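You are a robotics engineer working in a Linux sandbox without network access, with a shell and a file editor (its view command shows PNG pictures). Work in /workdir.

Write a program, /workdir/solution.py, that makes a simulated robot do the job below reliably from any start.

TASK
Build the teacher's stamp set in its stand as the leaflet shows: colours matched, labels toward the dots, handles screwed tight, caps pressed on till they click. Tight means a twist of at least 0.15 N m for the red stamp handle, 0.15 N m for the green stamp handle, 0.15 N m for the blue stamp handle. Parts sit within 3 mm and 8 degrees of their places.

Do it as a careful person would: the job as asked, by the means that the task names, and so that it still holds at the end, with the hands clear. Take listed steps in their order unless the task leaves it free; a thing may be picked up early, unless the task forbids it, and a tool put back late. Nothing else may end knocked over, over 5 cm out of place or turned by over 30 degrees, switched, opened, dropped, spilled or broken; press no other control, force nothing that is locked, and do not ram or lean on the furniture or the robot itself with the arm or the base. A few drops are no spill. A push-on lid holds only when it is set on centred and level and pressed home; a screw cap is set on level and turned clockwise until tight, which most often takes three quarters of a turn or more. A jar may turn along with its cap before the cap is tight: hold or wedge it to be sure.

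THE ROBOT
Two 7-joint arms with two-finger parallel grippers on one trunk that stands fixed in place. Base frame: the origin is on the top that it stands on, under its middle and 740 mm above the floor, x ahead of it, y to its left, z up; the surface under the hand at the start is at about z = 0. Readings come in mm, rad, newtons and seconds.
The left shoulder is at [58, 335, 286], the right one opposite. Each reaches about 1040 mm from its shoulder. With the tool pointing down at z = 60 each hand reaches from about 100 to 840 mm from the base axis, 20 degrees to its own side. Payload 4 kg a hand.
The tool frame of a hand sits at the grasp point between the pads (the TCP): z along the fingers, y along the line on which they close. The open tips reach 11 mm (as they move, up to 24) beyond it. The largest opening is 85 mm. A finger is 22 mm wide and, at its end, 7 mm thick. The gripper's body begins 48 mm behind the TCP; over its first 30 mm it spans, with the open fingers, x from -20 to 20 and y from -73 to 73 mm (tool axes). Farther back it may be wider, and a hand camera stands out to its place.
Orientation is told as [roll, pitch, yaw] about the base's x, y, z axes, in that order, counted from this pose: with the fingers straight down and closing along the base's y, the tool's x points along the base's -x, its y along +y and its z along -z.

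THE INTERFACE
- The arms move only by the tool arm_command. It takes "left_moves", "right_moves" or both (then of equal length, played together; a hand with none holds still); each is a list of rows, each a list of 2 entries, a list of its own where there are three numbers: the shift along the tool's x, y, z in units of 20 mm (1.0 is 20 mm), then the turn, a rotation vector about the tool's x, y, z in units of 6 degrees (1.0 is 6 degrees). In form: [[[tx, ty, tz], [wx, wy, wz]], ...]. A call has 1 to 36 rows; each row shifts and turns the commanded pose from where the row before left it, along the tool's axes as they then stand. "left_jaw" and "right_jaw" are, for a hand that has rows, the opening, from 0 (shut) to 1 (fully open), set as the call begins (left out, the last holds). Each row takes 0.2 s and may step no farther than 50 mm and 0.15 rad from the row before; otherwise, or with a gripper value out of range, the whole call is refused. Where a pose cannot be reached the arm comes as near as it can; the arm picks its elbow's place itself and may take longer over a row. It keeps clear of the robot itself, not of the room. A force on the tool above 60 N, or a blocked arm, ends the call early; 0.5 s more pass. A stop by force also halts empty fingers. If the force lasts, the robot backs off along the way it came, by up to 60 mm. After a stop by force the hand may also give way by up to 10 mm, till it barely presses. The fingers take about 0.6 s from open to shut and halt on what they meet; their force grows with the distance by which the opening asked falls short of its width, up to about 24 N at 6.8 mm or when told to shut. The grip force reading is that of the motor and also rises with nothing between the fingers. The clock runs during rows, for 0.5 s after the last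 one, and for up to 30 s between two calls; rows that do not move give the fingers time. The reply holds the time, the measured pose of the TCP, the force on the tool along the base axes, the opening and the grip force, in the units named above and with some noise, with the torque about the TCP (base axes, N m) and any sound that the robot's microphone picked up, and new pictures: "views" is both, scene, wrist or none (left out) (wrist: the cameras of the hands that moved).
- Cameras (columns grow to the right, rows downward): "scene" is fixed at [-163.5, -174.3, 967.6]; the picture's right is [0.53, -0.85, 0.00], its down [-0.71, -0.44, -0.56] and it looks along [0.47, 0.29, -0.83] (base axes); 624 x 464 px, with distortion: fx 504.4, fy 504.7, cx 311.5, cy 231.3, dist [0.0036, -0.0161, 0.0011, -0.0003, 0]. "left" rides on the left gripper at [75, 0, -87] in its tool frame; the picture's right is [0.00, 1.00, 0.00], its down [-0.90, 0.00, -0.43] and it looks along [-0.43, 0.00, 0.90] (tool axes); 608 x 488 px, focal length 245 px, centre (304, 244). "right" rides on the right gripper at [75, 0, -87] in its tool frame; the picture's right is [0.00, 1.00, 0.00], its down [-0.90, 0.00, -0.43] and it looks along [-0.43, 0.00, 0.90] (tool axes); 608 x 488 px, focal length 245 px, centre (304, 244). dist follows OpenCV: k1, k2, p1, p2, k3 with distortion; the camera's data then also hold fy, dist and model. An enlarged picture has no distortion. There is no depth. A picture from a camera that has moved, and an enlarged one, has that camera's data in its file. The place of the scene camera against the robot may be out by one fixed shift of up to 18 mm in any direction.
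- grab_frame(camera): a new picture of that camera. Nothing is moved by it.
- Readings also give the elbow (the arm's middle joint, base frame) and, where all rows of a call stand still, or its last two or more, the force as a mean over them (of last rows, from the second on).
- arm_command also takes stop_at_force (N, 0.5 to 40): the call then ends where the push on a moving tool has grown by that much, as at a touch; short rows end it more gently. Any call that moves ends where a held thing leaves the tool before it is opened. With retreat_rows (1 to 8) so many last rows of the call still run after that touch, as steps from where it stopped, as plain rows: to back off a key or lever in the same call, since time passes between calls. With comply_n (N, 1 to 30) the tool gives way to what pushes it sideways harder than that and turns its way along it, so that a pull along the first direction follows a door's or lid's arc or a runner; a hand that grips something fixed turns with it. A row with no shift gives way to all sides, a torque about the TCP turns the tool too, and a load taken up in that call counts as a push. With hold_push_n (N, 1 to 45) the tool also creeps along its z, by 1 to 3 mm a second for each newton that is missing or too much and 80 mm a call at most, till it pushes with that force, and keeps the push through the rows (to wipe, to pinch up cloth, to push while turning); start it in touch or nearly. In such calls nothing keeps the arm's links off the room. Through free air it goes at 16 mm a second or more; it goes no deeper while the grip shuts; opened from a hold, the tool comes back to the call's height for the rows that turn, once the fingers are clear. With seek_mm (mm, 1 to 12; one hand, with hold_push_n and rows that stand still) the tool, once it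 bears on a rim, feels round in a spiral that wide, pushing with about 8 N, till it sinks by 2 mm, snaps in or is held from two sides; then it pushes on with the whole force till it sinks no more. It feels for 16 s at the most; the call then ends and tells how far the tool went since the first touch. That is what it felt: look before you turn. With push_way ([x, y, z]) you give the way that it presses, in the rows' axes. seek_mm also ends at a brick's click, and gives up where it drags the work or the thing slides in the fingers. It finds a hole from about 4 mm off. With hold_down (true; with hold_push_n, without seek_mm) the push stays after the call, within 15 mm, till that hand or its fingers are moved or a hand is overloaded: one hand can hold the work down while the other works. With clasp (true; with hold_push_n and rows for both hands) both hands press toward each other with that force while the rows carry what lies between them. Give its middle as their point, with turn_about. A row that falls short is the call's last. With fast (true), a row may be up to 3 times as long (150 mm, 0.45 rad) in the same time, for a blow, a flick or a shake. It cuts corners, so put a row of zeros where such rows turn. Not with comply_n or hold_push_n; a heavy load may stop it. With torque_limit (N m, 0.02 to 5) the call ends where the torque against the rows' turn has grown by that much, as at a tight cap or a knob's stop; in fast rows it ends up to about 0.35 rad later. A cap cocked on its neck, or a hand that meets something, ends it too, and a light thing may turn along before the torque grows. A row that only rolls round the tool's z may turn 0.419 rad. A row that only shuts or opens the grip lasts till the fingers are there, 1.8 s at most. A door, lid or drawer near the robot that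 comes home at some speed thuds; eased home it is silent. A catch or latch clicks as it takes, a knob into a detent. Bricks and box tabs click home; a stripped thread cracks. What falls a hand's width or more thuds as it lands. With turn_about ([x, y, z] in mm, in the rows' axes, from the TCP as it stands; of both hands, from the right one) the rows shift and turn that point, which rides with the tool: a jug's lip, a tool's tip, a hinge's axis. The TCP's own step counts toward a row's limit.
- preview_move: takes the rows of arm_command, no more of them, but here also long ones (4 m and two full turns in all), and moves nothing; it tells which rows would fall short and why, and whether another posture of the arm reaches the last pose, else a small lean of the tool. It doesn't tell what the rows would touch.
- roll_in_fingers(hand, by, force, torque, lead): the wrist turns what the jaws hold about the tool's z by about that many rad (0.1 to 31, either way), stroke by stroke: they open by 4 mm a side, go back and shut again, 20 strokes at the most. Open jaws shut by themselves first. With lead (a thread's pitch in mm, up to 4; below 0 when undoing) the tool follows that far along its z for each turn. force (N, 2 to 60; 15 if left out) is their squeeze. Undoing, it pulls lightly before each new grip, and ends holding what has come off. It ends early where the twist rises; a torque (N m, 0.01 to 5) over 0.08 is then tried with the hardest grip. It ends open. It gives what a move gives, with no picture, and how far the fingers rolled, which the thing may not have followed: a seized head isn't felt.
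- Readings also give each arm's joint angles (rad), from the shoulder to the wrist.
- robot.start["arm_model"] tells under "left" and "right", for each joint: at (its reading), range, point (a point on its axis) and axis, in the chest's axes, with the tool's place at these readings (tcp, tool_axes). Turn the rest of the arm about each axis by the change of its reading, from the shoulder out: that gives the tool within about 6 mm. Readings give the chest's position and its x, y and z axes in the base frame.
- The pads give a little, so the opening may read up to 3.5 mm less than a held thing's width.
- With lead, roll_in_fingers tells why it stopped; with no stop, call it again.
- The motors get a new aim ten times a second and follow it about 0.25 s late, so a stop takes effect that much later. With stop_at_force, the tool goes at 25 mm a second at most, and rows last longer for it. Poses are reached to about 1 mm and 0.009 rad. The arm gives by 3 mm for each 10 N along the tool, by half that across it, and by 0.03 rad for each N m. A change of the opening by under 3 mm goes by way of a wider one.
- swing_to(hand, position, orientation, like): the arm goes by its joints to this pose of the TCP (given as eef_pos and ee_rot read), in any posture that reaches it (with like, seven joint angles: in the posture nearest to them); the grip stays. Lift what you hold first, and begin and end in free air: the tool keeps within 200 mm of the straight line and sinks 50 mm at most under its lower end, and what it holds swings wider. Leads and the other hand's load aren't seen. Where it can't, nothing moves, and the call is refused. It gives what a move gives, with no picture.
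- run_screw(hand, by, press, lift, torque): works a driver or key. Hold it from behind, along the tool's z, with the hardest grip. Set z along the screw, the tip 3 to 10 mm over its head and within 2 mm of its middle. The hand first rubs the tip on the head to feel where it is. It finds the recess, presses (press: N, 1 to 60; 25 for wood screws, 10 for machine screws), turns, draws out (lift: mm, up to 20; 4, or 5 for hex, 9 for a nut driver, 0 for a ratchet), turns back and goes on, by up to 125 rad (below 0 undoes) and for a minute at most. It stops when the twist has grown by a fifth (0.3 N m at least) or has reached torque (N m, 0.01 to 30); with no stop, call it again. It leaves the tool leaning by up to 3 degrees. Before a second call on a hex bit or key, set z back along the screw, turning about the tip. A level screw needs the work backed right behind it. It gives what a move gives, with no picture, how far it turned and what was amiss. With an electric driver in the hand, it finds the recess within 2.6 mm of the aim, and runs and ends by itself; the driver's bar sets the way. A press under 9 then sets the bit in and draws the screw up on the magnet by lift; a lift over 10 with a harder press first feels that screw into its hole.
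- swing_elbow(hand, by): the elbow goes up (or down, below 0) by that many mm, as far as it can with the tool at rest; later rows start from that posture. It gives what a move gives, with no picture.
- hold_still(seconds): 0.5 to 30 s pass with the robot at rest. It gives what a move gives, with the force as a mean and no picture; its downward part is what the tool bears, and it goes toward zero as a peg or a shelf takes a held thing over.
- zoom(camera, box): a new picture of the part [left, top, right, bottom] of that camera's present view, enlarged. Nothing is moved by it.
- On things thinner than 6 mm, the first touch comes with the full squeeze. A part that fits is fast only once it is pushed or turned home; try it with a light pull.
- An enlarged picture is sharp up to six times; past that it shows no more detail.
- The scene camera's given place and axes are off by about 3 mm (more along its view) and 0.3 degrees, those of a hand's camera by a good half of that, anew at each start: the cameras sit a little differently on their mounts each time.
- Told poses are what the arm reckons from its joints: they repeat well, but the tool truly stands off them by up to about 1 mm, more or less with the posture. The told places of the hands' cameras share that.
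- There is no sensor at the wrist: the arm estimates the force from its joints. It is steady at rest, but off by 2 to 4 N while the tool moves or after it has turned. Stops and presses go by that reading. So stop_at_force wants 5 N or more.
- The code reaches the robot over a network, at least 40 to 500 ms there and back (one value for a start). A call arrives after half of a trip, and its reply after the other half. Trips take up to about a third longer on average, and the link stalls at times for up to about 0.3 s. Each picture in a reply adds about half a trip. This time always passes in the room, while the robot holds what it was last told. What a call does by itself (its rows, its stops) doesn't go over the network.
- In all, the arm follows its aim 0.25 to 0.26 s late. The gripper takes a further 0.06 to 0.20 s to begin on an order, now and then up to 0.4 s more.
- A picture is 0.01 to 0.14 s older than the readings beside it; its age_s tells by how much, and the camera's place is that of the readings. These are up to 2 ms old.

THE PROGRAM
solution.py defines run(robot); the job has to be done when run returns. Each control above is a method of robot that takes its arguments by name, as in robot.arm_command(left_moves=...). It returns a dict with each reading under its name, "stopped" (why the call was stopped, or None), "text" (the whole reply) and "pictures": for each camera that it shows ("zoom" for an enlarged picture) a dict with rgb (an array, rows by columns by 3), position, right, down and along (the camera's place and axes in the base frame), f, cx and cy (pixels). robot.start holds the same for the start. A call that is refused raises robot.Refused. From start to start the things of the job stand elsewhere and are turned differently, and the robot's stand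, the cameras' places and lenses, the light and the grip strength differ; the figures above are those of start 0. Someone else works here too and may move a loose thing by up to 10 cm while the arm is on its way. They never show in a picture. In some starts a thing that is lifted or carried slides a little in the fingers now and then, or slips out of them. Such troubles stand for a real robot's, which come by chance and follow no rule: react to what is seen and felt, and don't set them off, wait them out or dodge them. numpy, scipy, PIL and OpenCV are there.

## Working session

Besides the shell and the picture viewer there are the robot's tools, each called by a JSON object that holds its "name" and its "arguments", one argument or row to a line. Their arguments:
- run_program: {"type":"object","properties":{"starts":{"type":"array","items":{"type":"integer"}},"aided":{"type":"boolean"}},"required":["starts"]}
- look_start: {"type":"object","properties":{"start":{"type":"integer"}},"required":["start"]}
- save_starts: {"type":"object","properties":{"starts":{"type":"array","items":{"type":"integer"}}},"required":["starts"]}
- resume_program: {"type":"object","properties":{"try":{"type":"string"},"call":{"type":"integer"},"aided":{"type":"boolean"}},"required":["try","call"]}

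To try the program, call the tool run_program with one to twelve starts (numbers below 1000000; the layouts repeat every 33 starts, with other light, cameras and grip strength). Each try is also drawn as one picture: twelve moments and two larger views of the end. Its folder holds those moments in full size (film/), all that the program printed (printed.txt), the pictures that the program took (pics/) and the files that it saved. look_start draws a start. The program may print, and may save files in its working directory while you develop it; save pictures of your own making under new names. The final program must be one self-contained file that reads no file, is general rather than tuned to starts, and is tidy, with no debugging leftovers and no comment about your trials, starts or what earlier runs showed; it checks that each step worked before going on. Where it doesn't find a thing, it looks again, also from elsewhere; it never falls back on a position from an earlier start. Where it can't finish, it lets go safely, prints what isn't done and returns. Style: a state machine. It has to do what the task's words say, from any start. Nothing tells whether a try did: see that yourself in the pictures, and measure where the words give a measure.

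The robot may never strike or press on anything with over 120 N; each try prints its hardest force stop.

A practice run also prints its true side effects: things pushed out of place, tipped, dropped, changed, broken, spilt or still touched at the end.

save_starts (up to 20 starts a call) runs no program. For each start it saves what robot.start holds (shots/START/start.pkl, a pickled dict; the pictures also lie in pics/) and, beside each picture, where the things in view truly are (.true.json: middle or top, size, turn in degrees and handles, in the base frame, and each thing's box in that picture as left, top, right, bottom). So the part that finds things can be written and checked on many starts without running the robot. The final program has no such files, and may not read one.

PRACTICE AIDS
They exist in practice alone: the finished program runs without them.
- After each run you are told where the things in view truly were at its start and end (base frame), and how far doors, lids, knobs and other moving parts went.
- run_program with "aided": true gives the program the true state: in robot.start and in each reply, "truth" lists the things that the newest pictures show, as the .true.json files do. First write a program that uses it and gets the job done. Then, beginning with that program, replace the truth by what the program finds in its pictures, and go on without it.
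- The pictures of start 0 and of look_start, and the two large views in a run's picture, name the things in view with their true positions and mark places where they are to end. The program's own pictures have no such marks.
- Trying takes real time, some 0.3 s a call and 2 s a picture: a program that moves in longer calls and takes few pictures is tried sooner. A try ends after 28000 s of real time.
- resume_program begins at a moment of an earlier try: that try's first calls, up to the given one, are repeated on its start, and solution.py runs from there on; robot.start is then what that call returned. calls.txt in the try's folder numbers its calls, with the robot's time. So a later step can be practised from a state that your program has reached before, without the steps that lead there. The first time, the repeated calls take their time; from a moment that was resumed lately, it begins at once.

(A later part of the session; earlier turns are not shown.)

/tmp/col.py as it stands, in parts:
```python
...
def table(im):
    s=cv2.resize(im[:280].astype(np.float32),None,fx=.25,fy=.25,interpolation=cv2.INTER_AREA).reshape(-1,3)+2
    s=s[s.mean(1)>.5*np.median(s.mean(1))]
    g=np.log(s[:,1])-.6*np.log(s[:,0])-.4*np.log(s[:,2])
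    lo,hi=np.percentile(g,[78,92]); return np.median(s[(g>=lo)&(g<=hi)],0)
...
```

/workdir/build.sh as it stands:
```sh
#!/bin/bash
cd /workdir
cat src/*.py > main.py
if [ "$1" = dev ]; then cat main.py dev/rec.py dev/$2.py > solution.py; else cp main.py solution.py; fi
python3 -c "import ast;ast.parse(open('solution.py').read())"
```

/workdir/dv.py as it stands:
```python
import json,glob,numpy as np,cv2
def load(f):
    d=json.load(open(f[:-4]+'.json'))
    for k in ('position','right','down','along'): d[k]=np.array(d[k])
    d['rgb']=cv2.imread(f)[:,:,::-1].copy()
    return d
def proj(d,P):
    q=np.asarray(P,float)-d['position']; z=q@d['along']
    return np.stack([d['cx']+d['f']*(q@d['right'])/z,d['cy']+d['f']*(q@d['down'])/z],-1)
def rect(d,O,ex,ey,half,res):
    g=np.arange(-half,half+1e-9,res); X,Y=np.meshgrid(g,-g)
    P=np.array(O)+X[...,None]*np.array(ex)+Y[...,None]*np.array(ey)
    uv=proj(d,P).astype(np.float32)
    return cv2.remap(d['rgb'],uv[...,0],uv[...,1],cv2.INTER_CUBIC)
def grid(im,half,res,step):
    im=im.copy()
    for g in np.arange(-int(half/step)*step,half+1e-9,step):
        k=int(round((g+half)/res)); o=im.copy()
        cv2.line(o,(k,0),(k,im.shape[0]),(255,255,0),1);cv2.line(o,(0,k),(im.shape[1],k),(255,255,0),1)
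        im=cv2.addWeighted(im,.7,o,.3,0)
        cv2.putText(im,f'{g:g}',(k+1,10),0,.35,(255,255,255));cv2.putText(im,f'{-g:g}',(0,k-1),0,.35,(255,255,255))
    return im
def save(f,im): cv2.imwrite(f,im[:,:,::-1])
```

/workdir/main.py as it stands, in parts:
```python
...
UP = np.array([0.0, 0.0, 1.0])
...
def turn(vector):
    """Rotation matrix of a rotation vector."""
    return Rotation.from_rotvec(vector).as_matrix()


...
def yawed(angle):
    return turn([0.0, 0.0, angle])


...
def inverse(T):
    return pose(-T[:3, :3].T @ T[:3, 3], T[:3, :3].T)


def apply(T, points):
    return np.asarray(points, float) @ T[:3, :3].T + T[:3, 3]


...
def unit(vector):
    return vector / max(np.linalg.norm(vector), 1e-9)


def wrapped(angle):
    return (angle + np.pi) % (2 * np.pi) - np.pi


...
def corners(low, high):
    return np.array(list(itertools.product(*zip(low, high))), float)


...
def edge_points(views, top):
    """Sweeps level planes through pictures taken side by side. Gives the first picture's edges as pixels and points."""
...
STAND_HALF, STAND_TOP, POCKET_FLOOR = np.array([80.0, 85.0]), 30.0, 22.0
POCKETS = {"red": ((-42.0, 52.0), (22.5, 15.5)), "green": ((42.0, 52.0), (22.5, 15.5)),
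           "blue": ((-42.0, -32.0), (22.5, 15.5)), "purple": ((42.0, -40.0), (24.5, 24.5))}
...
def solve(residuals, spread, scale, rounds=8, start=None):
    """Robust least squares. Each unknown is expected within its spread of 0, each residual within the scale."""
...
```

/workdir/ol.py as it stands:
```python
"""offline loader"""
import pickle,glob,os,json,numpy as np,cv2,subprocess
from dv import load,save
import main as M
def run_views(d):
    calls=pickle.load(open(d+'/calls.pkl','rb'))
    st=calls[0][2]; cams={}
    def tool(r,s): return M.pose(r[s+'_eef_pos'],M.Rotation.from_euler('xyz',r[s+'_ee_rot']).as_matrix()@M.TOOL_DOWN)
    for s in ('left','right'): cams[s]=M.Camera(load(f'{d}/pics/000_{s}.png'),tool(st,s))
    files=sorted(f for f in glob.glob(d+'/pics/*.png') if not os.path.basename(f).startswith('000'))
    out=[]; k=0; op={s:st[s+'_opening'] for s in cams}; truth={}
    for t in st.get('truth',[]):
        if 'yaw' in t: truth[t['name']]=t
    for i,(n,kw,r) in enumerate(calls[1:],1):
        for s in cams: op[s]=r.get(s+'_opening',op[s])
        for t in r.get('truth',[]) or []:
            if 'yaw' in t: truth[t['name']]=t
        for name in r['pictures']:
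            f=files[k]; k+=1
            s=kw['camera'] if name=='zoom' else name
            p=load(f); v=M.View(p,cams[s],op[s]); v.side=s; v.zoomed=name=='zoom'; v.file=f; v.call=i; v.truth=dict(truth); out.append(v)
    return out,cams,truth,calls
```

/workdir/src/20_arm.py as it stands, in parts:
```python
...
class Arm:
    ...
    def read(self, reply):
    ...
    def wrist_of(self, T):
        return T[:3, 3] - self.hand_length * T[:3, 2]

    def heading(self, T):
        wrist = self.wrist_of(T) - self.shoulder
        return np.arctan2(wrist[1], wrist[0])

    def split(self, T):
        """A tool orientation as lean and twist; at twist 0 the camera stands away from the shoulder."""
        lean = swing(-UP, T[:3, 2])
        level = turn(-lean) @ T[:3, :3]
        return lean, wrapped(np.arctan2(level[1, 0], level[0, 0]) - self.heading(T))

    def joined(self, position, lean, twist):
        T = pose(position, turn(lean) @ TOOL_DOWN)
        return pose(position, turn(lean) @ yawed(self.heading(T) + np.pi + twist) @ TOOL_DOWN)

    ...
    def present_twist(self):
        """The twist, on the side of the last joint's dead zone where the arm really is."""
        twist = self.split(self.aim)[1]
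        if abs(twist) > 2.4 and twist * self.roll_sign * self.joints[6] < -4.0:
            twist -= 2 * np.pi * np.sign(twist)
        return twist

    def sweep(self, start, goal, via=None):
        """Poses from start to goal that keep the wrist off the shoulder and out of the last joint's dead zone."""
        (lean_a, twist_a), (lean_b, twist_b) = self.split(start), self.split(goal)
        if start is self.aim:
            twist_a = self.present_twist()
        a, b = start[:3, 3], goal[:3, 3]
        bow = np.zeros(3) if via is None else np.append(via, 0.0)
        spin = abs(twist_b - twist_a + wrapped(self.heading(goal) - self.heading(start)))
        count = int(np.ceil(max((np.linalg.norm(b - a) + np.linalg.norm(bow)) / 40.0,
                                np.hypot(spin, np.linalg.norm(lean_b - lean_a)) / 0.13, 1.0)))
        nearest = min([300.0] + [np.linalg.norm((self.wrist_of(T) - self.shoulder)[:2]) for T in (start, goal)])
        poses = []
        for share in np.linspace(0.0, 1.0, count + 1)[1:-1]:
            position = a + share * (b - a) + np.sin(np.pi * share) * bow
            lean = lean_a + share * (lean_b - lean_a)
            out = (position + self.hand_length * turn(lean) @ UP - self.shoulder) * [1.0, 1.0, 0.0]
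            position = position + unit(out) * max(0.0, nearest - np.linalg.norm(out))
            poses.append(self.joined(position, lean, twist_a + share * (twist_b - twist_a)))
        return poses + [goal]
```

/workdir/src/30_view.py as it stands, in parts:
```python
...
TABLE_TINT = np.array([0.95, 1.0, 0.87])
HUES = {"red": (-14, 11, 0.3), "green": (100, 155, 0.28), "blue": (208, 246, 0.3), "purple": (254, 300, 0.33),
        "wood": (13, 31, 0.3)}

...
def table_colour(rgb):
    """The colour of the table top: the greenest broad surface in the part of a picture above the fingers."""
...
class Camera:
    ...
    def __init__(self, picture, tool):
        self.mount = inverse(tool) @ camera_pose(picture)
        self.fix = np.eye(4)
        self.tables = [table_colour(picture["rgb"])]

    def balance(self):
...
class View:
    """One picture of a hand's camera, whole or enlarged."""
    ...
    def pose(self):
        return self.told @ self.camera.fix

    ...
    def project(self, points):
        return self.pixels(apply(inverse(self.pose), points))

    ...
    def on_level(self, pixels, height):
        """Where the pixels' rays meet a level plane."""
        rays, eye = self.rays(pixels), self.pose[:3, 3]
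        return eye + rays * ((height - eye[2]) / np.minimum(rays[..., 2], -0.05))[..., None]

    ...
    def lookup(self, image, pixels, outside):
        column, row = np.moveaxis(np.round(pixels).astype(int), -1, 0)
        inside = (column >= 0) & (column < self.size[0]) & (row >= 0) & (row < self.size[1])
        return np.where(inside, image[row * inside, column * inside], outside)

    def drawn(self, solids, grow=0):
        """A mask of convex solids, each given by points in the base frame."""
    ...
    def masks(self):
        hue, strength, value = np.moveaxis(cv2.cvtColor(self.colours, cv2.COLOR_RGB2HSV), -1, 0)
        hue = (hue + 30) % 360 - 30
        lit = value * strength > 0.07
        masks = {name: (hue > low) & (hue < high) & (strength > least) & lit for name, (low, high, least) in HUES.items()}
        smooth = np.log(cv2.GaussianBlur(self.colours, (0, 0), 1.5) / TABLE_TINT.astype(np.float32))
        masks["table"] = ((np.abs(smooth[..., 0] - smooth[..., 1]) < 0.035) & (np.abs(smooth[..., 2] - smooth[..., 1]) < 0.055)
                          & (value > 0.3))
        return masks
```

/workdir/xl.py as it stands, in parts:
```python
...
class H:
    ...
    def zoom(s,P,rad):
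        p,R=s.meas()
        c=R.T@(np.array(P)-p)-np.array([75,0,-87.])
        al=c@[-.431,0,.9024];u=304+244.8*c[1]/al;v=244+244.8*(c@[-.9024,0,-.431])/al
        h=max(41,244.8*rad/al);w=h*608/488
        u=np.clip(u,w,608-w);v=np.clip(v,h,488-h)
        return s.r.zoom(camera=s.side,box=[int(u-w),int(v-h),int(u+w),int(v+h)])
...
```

```bash
cd /workdir && cat > src/55_parts.py <<'EOF'


# --------------------------------------------------------------------------------------------- finding the parts

def rings(*profile):
    """Points of a round solid, from pairs of height and radius."""
    angles = np.linspace(0, 2 * np.pi, 32, endpoint=False)
    return np.array([(radius * np.cos(a), radius * np.sin(a), z) for z, radius in profile for a in angles])


def block(half_x, half_y, bottom, top):
    return corners((-half_x, -half_y, bottom), (half_x, half_y, top))


@dataclass(eq=False)
class Kind:
    """A kind of part. Its frame lies in the middle of its foot, with z up and x along its longer side."""
    name: str
    solids: list    # convex pieces
    painted: list   # those that show its colour
    round: bool
    area: float     # of its colour, seen from above
    waist: float    # height at which it is gripped
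    bite: float     # how far the finger tips reach below the waist
    seat: float     # height of its foot when it is in its place
    rest: float     # the same before it is screwed or pressed home
    turns: int      # in how many turns it fits its place

    @cached_property
    def points(self):
        return np.vstack(self.solids)

    @cached_property
    def middle(self):
        return np.vstack(self.painted).mean(axis=0)


HANDLE_SOLIDS = [rings((0, 11), (14, 8), (22, 8)), rings((22, 8), (30, 14.5), (44, 14.5), (46, 13)), rings((46, 8), (52, 8))]
DIE = Kind("die", [block(22, 15, 0, 17), rings((17, 3), (41, 3))], [block(22, 15, 3, 17)], False, 1400, 13, 3, 22, 22, 2)
MOUNT = Kind("mount", [block(26, 19, 0, 19)], [block(26, 19, 0, 19)], False, 2100, 12, 6, 34, 34, 1)
HANDLE = Kind("handle", HANDLE_SOLIDS, HANDLE_SOLIDS, True, 900, 37, 9, 53, 56, 16)
CAP = Kind("cap", [rings((0, 13), (12, 13))], [rings((0, 13), (12, 13))], True, 280, 7, 4, 99, 100, 16)
PAD = Kind("ink pad", [block(24, 24, 0, 22)], [rings((22, 18))], False, 900, 15, 4, 22, 22, 4)
WAYS = np.array([(np.cos(a), np.sin(a)) for a in np.linspace(0, 2 * np.pi, 32, endpoint=False)])


@dataclass(frozen=True)
class Part:
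    colour: str
    kind: Kind

    def __str__(self):
        return self.kind.name if self.kind is PAD else f"{self.colour} {self.kind.name}"

    @property
    def painted(self):
        """The rubber of a die is red too."""
        return DIE.solids[:1] if self.kind is DIE and self.colour == "red" else self.kind.painted

    def place(self, stand, height=None):
        return stand @ pose([*POCKETS[self.colour][0], self.kind.seat if height is None else height])


class Outline:
    """How far a patch of a picture reaches in each way; ways in which it is cut off don't count."""

    def __init__(self, view, patch, cut):
        self.view = view
        contours = cv2.findContours(patch.astype(np.uint8), cv2.RETR_EXTERNAL, cv2.CHAIN_APPROX_SIMPLE)[0]
        border = np.vstack(contours)[:, 0] if contours else np.zeros((1, 2))
        tips = border[(border @ WAYS.T).argmax(axis=0)]
        self.reach = (tips * WAYS).sum(axis=1) + 0.4
        self.free = ~view.lookup(cut, tips + 2.0 * WAYS, True) & bool(contours)
        self.middle = (border.min(axis=0) + border.max(axis=0)) / 2
        self.back = inverse(view.pose)

    def misses(self, points):
        """By how many mm the patch reaches beyond the points."""
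        local = apply(self.back, points)
        beyond = self.reach - (self.view.pixels(local) @ WAYS.T).max(axis=0)
        return beyond[self.free] * local[:, 2].mean() / self.view.f


def patches(mask, least, join):
    """The connected patches of a mask that have at least so many pixels; gaps up to a width are bridged."""
    count, labels = cv2.connectedComponents(cv2.dilate(mask.astype(np.uint8), np.ones((int(join) + 1,) * 2)))
    labels *= mask
    sizes = np.bincount(labels.ravel(), minlength=count)
    return [labels == label for label in range(1, count) if sizes[label] >= least]


def meeting_point(outlines):
    """The point nearest to the rays through the outlines' middles, and how far the farthest ray passes from it."""
    eyes = [outline.view.pose[:3, 3] for outline in outlines]
    rays = [unit(outline.view.rays(outline.middle)) for outline in outlines]
    across = [np.eye(3) - np.outer(ray, ray) for ray in rays]
    point = np.linalg.lstsq(sum(across), sum(A @ eye for A, eye in zip(across, eyes)), rcond=None)[0]
    return point, max(np.linalg.norm(A @ (point - eye)) for A, eye in zip(across, eyes))


def matched_patches(views, colour):
    """Patches of one colour that show the same low thing in all pictures, each as its point and its outlines."""
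    found = []
    for view in views:
        per_mm = view.f / view.pose[2, 3]
        found.append([Outline(view, patch, view.fingers)
                      for patch in patches(view.masks[colour] & ~view.fingers, 25 * per_mm ** 2, 3 * per_mm)])
    matches = []
    for first in found[0] if all(found) else []:
        def doubt(other):
            point, miss = meeting_point([first, other])
            return miss + 0.15 * max(0.0, abs(point[2] - 25.0) - 25.0)
        outlines = [first] + [min(others, key=doubt) for others in found[1:]]
        point, miss = meeting_point(outlines)
        if miss < 8.0 and -20.0 < point[2] < 125.0:
            matches.append((point, outlines))
    return matches


def fit_outlines(pairs, T, middle, spread, scale):
    """Moves a pose till solids match outlines, given as pairs. Gives the pose and the misses that are left."""
    centred = T @ pose(middle)

    def moved(x):
        return pose(centred[:3, 3] + x[:3], turn(x[3:]) @ centred[:3, :3]) @ pose(-middle)

    def residuals(x):
        now = moved(x)
        return np.concatenate([outline.misses(apply(now, points)) for outline, points in pairs])

    x = solve(residuals, spread, scale)
    return moved(x), residuals(x)


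def resting_turns(kind):
    """Orientations from which a fit reaches every way in which a part can lie."""
    def fan(pitch, roll, count, span):
        return [yawed(span * k / count) @ turn([roll, pitch, 0.0]) for k in range(count)]

    if kind is PAD:
        return fan(0, 0, 3, np.pi / 2)
    if kind is HANDLE:
        return fan(0, 0, 1, 0) + fan(1.4, 0, 6, 2 * np.pi)
    if kind is CAP:
        return fan(0, 0, 1, 0) + fan(0.6, 0, 4, 2 * np.pi)
    return fan(0, 0, 4, np.pi) + fan(np.pi / 2, 0, 2, np.pi) + fan(0, np.pi / 2, 3, np.pi)


def clipped_outline(view, mask, solids, margin, cut):
    """The outline of what a mask shows near some solids."""
    pixels = margin * view.f / apply(inverse(view.pose), solids[0])[:, 2].mean()
    near = view.drawn(solids, max(pixels, 3.0))
    return Outline(view, mask & near, ~near | cut)


def dark_body(view, label):
    """The outline of the ink pad's black box around its label."""
    return clipped_outline(view, view.masks["dark"], [apply(label, rings((0, 35), (22, 35)))], 3.0, view.fingers)


def misfit(misses):
    return np.mean(np.minimum(misses ** 2, 9.0)) ** 0.5 if len(misses) >= 12 else np.inf


def identify(point, outlines, colour):
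    """The part and pose that explain some outlines best, and the misfit."""
    results = []
    for kind in [PAD] if colour == "purple" else [DIE, MOUNT, HANDLE, CAP]:
        part = Part(colour, kind)
        pairs = [(outline, np.vstack(part.painted)) for outline in outlines]
        if kind is PAD:
            pairs += [(dark_body(outline.view, pose(point - kind.middle)), kind.points) for outline in outlines]
        for rotation in resting_turns(kind):
            T, _ = fit_outlines(pairs, pose(point, rotation) @ pose(-kind.middle), kind.middle, [8] * 3 + [0.2] * 3, 2.0)
            T, misses = fit_outlines(pairs, T, kind.middle, [5] * 3 + [0.2] * 3, 0.4)
            sunk = max(0.0, -3.0 - apply(T, kind.points)[:, 2].min())
            results.append((misfit(misses) + 0.1 * sunk, part, T))
    doubt, part, T = min(results, key=lambda result: result[0])
    return part, T, doubt


def follow(view, part, T, spread, margins, cut):
    """Fits a part near a pose where it is expected. Gives the pose and the misfit."""
    for margin in margins:
        outline = clipped_outline(view, view.masks[part.colour], [apply(T, solid) for solid in part.painted], margin, cut)
        if outline.free.sum() < 12:
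            return T, np.inf
        T, misses = fit_outlines([(outline, np.vstack(part.painted))], T, part.kind.middle, spread, 0.1 * margin)
    return T, misfit(misses)
EOF
python3 - <<'EOF'
s=open('/workdir/src/30_view.py').read()
s=s.replace('''        return masks
''','''        masks["dark"] = (value < 0.2) | ((value < 0.65) & (smooth[..., 2] - smooth[..., 1] > 0.09)) | masks["purple"]
        return masks
''')
open('/workdir/src/30_view.py','w').write(s)
s=open('/workdir/src/20_arm.py').read()
a=s.index('    def sweep(')
s=s[:a]+'''    def sweep(self, goal, bow):
        """Poses on a bowed way to a goal that keep the wrist off the shoulder and out of the last joint's dead zone."""
        start = self.aim
        lean_a, twist_a = self.split(start)[0], self.present_twist()
        lean_b, twist_b = self.split(goal)
        a, b = start[:3, 3], goal[:3, 3]
        spin = abs(twist_b - twist_a + wrapped(self.heading(goal) - self.heading(start)))
        count = int(np.ceil(max((np.linalg.norm(b - a) + 2 * np.linalg.norm(bow)) / 40.0,
                                np.hypot(spin, np.linalg.norm(lean_b - lean_a)) / 0.13, 1.0)))
        nearest = min([300.0] + [np.linalg.norm((self.wrist_of(T) - self.shoulder)[:2]) for T in (start, goal)])
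        poses = []
        for step in np.linspace(0.0, 1.0, count + 1)[1:-1]:
            share = (1 - np.cos(np.pi * step)) / 2 if np.any(bow) else step
            position = a + share * (b - a) + np.sin(np.pi * step) * bow
            lean = lean_a + share * (lean_b - lean_a)
            out = (position + self.hand_length * turn(lean) @ UP - self.shoulder) * [1.0, 1.0, 0.0]
            position = position + unit(out) * max(0.0, nearest - np.linalg.norm(out))
            poses.append(self.joined(position, lean, twist_a + share * (twist_b - twist_a)))
        return poses + [goal]

    def look(self, at=None, reach=0.0):
        """A picture: the whole one, or one enlarged to show so many mm around a point."""
        if at is None:
            return View(self.robot.grab_frame(camera=self.side)["pictures"][self.side], self.camera, self.opening)
        camera = self.camera
        local = apply(inverse(self.pose @ camera.mount), at)
        half = camera.size / 2 * np.clip(2 * camera.f * reach / local[2] / camera.size[1], 1 / 5.9, 0.99)
        middle = np.clip(camera.size / 2 + camera.f * local[:2] / local[2], half, camera.size - half)
        box = [int(round(value)) for value in (*(middle - half), *(middle + half))]
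        return View(self.robot.zoom(camera=self.side, box=box)["pictures"]["zoom"], camera, self.opening)
'''
open('/workdir/src/20_arm.py','w').write(s)
s=open('/workdir/src/30_view.py').read()
s=s.replace('''        self.fix = np.eye(4)
''','''        self.fix = np.eye(4)
        self.f, self.size = picture["f"], np.array(picture["rgb"].shape[1::-1])
''')
open('/workdir/src/30_view.py','w').write(s)
EOF
cat > src/60_world.py <<'EOF'


# ---------------------------------------------------------------------------------------- what is on the table

HIGHEST = 290.0
TALL = 65.0
MAP_CELL = 8.0
MAP = np.stack(np.broadcast_arrays(np.arange(-200.0, 1150.0, MAP_CELL)[:, None], np.arange(-900.0, 950.0, MAP_CELL), 0.0),
               axis=-1)


def balls(points, radius):
    """Obstacles are rows of x, y, z and a radius."""
    return np.column_stack([points, np.full(len(points), radius)])


def rod(start, end, radius):
    count = 2 + int(np.linalg.norm(np.subtract(end, start)) / (0.5 * radius))
    return balls(np.linspace(start, end, count), radius)


def lattice(low, high, pitch):
    return np.array(list(itertools.product(*[np.linspace(a, b, 1 + int(np.ceil((b - a) / pitch)))
                                             for a, b in zip(low, high)])))


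def thinned(points, cell, least):
    """The mean of the points in each cube that holds at least so many."""
    _, index, counts = np.unique(np.floor(points / cell), axis=0, return_inverse=True, return_counts=True)
    sums = np.column_stack([np.bincount(index.ravel(), points[:, axis], len(counts)) for axis in range(3)])
    return (sums / counts[:, None])[counts >= least]


MAST = np.vstack([rod((0, 0, 0), (0, 0, 50), 50.0), rod((0, 0, 100), (-130, 0, 600), 30.0),
                  balls(lattice((-110, -18, 100), (58, 18, 100), 12.0), 12.0)])


class Leaflet:
    """The steep sheet among the tall points, filled up to a whole tent."""

    def __init__(self, points):
        self.frame, self.balls = None, np.zeros((0, 4))
        if len(points) < 200:
            return
        chance, on = np.random.default_rng(0), np.zeros(len(points), bool)
        for a, b, c in chance.choice(points, (400, 3)):
            normal = unit(np.cross(b - a, c - a))
            near = np.abs((points - a) @ normal) < 4.0
            if 0.15 < abs(normal[2]) < 0.7 and near.sum() > on.sum():
                on = near
        if on.sum() < 150:
            return
        middle = points[on].mean(axis=0)
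        normal = np.linalg.svd(points[on] - middle, full_matrices=False)[2][2]
        normal *= np.sign(normal[2])
        back = -unit(normal * [1, 1, 0])
        self.slope = normal[2] / np.hypot(*normal[:2])
        self.frame = pose(middle - middle[2] * (UP + self.slope * back), np.column_stack([np.cross(back, UP), back, UP]))
        along = np.sort(apply(inverse(self.frame), points[on])[:, 0])
        along = max(np.split(along, 1 + np.flatnonzero(np.diff(along) > 30.0)), key=len)
        self.ends = along[2] - 5.0, along[-3] + 5.0
        sheet = lattice((self.ends[0], 0, 0), (self.ends[1], 0, 270), 12.0)
        sheet[:, 1] = self.slope * sheet[:, 2]
        rear = lattice((self.ends[0], 270 * self.slope, 0), (self.ends[1], 200, 270), 25.0)
        self.balls = balls(apply(self.frame, np.vstack([sheet, rear])), 3.0)

    def covers(self, point):
        if self.frame is None:
            return False
        along, back, height = apply(inverse(self.frame), point)
        return self.ends[0] < along < self.ends[1] and self.slope * height - 5.0 < back < 200.0


@dataclass(eq=False)
class Hint:
    """A low patch of colour that may be a part."""
    colour: str
    point: np.ndarray
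    areas: list = field(default_factory=list)
    kind: Kind = None
    visits: int = 0


class World:
    """The table, the obstacles, the stand with what is in it, and hints to the loose parts."""

    def __init__(self):
        self.table = np.zeros(MAP.shape[:2], bool)
        self.edges = np.zeros((0, 3))
        self.leaflet = Leaflet(self.edges)
        self.hints = []
        self.stand = None
        self.placed = []

    def add_station(self, views):
        for view in views:
            self.table |= view.lookup(view.masks["table"] & ~view.fingers, view.project(MAP), False)
        pixels, points = edge_points(views, HIGHEST)
        self.edges = np.vstack([self.edges, thinned(points[points[:, 2] > 4.0], 6.0, 3)])
        self.leaflet = Leaflet(self.edges[self.edges[:, 2] > 40.0])
        view = views[0]
        for colour in POCKETS:
            for patch in patches(view.masks["faint " + colour] & ~view.fingers, 6, 4):
                heights = points[cv2.dilate(patch.astype(np.uint8), np.ones((5, 5)))[pixels[:, 1], pixels[:, 0]] > 0, 2]
                height = np.median(heights) if len(heights) > 5 else 12.0
                pixel = np.argwhere(patch).mean(axis=0)[::-1]
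                point, ray = view.on_level(pixel, height), view.rays(pixel)
                area = patch.sum() * (np.linalg.norm(point - view.pose[:3, 3]) / view.f) ** 2 / np.linalg.norm(ray) ** 3
                if -12.0 < height < 115.0 and area < 6000.0 and self.table_near(point, 150.0) > 0.1:
                    self.hint_at(colour, point).areas.append(area)

    def hint_at(self, colour, point):
        for hint in self.hints:
            if hint.colour == colour and np.linalg.norm((hint.point - point)[:2]) < 22.0:
                return hint
        self.hints.append(Hint(colour, point))
        return self.hints[-1]

    def table_near(self, point, radius):
        """The share of a disc in which the table was seen."""
        disc = np.linalg.norm(MAP[..., :2] - point[:2], axis=-1) < radius
        return self.table[disc].sum() / max(disc.sum(), 1)

    def on_stand(self, points, margin):
        return (np.abs(apply(inverse(self.stand), points)[..., :2]) < STAND_HALF + margin).all(axis=-1)

    def placed_solids(self):
        return [apply(part.place(self.stand), solid) for part in self.placed for solid in part.kind.solids]

    def obstacles(self):
        """Everything fixed or tall, and the stand with the parts in it."""
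        found = [MAST, self.leaflet.balls]
        tall = self.edges[self.edges[:, 2] > TALL]
        if self.stand is not None:
            tall = tall[~self.on_stand(tall, 5.0) | (tall[:, 2] > 130.0)]
            found.append(balls(apply(self.stand, lattice((*-STAND_HALF, STAND_TOP), (*STAND_HALF, STAND_TOP), 8.0)), 0.0))
            for part in self.placed:
                for solid in part.kind.solids:
                    skin = solid if len(solid) > 8 else lattice(solid.min(axis=0), solid.max(axis=0), 9.0)
                    found.append(balls(apply(part.place(self.stand), skin), 0.5))
        return np.vstack(found + [balls(tall, 3.0)])
EOF
python3 - <<'EOF'
s=open('/workdir/src/30_view.py').read()
s=s.replace('''        masks = {name: (hue > low) & (hue < high) & (strength > least) & lit for name, (low, high, least) in HUES.items()}
''','''        masks = {}
        for name, (low, high) in HUES.items():
            masks["faint " + name] = (hue > low) & (hue < high) & (strength > 0.2) & lit
            masks[name] = masks["faint " + name] & (strength > 0.3)
''').replace('''HUES = {"red": (-14, 11, 0.3), "green": (100, 155, 0.28), "blue": (208, 246, 0.3), "purple": (254, 300, 0.33),
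        "wood": (13, 31, 0.3)}''','''HUES = {"red": (-14, 11), "green": (100, 155), "blue": (208, 246), "purple": (254, 300), "wood": (13, 31)}''')
open('/workdir/src/30_view.py','w').write(s)
EOF
./build.sh; cat > /tmp/t5.py <<'EOF'
import sys,time; sys.path.insert(0,'/workdir')
from ol import *
np.set_printoptions(precision=0,suppress=True)
for s in (0,1,5,9,20,30):
    V,cams,T,_=run_views(f'runs/009_start{s}')
    for v in V: v.camera.tables.append(M.table_colour(v.rgb))
    W=M.World(); t=time.time()
    for k in range(0,len(V),3): W.add_station(V[k:k+3])
    L=W.leaflet; print(s,'t',round(time.time()-t),'edges',len(W.edges),'leaflet',M.apply(L.frame,[[L.ends[0],0,0],[L.ends[1],0,0]]).ravel(),round(L.slope,2),T['stamp set leaflet']['centre'],len(W.obstacles()))
    used=set(); o=[]
    for n,t in T.items():
        if not any(k in n for k in(' die','mount','stamp handle','cap','pad')): continue
        col='purple' if 'pad' in n else n.split()[0]
        H=[h for h in W.hints if h.colour==col and np.linalg.norm(h.point[:2]-t['centre'][:2])<25]; used|=set(H)
        o.append(n.split()[-1][:3]+':'+(' '.join(f"{np.median(h.areas):.0f}x{len(h.areas)}{'L' if L.covers(h.point) else ''}" for h in H) or 'MISSING'))
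    print('   ',sorted(o))
    print('    false',[(h.colour[0],h.point.astype(int).tolist(),int(np.median(h.areas)),len(h.areas)) for h in W.hints if h not in used and not L.covers(h.point) and np.linalg.norm(h.point[:2]-T['stamp stand']['centre'][:2])>90])
EOF
python3 /tmp/t5.py
```

```text
0 t 8 edges 8640 leaflet [450. 402.   0. 451. -20.   0.] 0.58 [550.0, 196.0, 133.0] 4747
    ['cap:132x1', 'cap:146x2', 'cap:242x3', 'die:1296x3', 'die:1407x2', 'die:1508x2 219x1', 'han:1035x2', 'han:1051x4', 'han:610x3', 'mou:1841x3', 'mou:2099x2', 'mou:2276x3', 'pad:792x3']
    false [('b', [343, -243, 95], 13, 2), ('b', [15, -27, 12], 6, 1), ('b', [37, -17, 12], 116, 2), ('p', [486, 241, 81], 515, 3), ('r', [608, 475, 12], 24, 1), ('r', [-133, 608, 12], 27, 1), ('r', [315, 437, 11], 358, 1)]
1 t 8 edges 7054 leaflet [ 491.  332.    0.  489. -103.    0.] 0.59 [590.0, 110.0, 133.0] 4032
    ['cap:189x4', 'cap:230x3', 'cap:320x4', 'die:1349x3', 'die:1366x3', 'die:1435x3', 'han:1096x3', 'han:635x3', 'han:896x2', 'mou:2105x3', 'mou:217x1 2065x2', 'mou:2335x2', 'pad:924x3']
    false [('g', [122, -93, 11], 16, 1), ('b', [391, -336, 93], 19, 1), ('r', [516, 88, 54], 18, 1), ('r', [518, 56, 60], 22, 1), ('g', [520, 230, 64], 14, 2), ('b', [516, 280, 52], 62, 3), ('p', [526, 160, 77], 689, 3), ('p', [514, 52, 60], 70, 2), ('r', [538, 74, 91], 323, 2), ('r', [-98, 495, 12], 331, 1), ('r', [-133, 580, -6], 157, 1), ('r', [310, 678, 12], 581, 1), ('r', [707, -373, 12], 187, 1), ('b', [429, -406, 12], 17, 1)]
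5 t 6 edges 8025 leaflet [252. 191.   0. 674. 191.   0.] 0.58 [469.0, 291.0, 133.0] 4870
    ['cap:185x3', 'cap:226x3', 'cap:71x3', 'die:1171x2', 'die:1279x3', 'die:72x1 1221x1', 'han:1199x2', 'han:513x2', 'han:555x2', 'mou:1812x3', 'mou:1856x3', 'mou:1856x3', 'pad:911x2']
    false [('p', [589, 208, 39], 26, 1)]
9 t 7 edges 8260 leaflet [254. 193.   0. 674. 199.   0.] 0.59 [472.0, 297.0, 133.0] 4652
    ['cap:108x3', 'cap:179x2', 'cap:72x4', 'die:1138x3', 'die:1288x3', 'die:834x2', 'han:1164x1', 'han:823x3', 'han:874x1', 'mou:1134x3', 'mou:1872x3', 'mou:2172x3', 'pad:979x3']
    false [('r', [593, 246, 92], 284, 2), ('b', [373, 238, 83], 11, 2), ('p', [417, 235, 81], 609, 3), ('p', [592, 215, 43], 23, 3), ('r', [4, 164, -3], 951, 1)]
20 t 9 edges 10529 leaflet [ 388.   71.    0.  392. -345.    0.] 0.58 [490.0, -140.0, 133.0] 5825
    ['cap:213x2', 'cap:52x5', 'cap:85x3', 'die:1255x3', 'die:1348x3', 'die:1398x4', 'han:521x2', 'han:745x3', 'han:829x3', 'mou:1752x3', 'mou:1912x2', 'mou:2048x3', 'pad:966x3']
    false [('r', [103, -357, 74], 44, 1), ('g', [484, -371, 12], 216, 2), ('b', [297, -588, 96], 13, 1)]
30 t 9 edges 9058 leaflet [489. 537.   0. 492. 100.   0.] 0.58 [591.0, 318.0, 133.0] 4856
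    ['cap:186x3', 'cap:250x2', 'cap:261x3', 'die:1221x3', 'die:1335x2', 'die:1375x3', 'han:1020x2', 'han:890x2 320x1', 'han:908x3', 'mou:1296x3', 'mou:2032x2', 'mou:2169x3', 'pad:821x2']
    false [('b', [395, -199, 67], 37, 1), ('r', [193, 86, 12], 207, 1), ('r', [-121, 566, 7], 606, 1), ('r', [-143, 648, 1], 201, 1), ('p', [529, 361, 78], 361, 1)]
```

```bash
cd /workdir && cat > /tmp/t6.py <<'EOF'
import sys,time; sys.path.insert(0,'/workdir')
from ol import *
np.set_printoptions(precision=0,suppress=True)
for s in (0,5):
    V,cams,T,_=run_views(f'runs/009_start{s}')
    for v in V: v.camera.tables.append(M.table_colour(v.rgb))
    W=M.World()
    for k in range(0,len(V),3): W.add_station(V[k:k+3])
    L=W.leaflet; q=M.apply(M.inverse(L.frame),W.edges); q=q[(q[:,0]>L.ends[0])&(q[:,0]<L.ends[1])&(q[:,1]>-25)&(q[:,1]<200)]
    for z in range(0,280,20):
        m=(q[:,2]>=z)&(q[:,2]<z+20)
        if m.sum(): print(z,m.sum(),np.percentile(q[m,1]-L.slope*q[m,2],[5,50,95]),end=' | ')
    print()
EOF
python3 /tmp/t6.py
```

```text
0 345 [-10.  -2.   5.] | 20 450 [-6.  1.  5.] | 40 528 [-4.  1.  5.] | 60 428 [-3.  1.  4.] | 80 423 [-6. -0.  3.] | 100 258 [-6. -0.  4.] | 120 233 [-6. -0.  3.] | 140 229 [-7.  0.  3.] | 160 196 [-3.  0.  4.] | 180 187 [-4.  0.  3.] | 200 59 [-4. -0.  3.] | 220 131 [-1.  0.  2.] | 240 112 [-2. -0.  2.] | 260 12 [-2.  0.  1.] | 
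0 355 [-20.  -1.   8.] | 20 514 [-7.  0.  5.] | 40 591 [-5.  0.  4.] | 60 517 [-4.  0.  4.] | 80 595 [-5. -0.  5.] | 100 398 [-4.  0.  4.] | 120 265 [-3.  1.  4.] | 140 203 [-4.  0.  3.] | 160 197 [-2.  0.  3.] | 180 239 [-2. -0.  3.] | 200 70 [-2.  0.  3.] | 220 183 [-2. -0.  2.] | 240 128 [-3. -1.  2.] | 260 21 [-2.  1.  3.] | 
```

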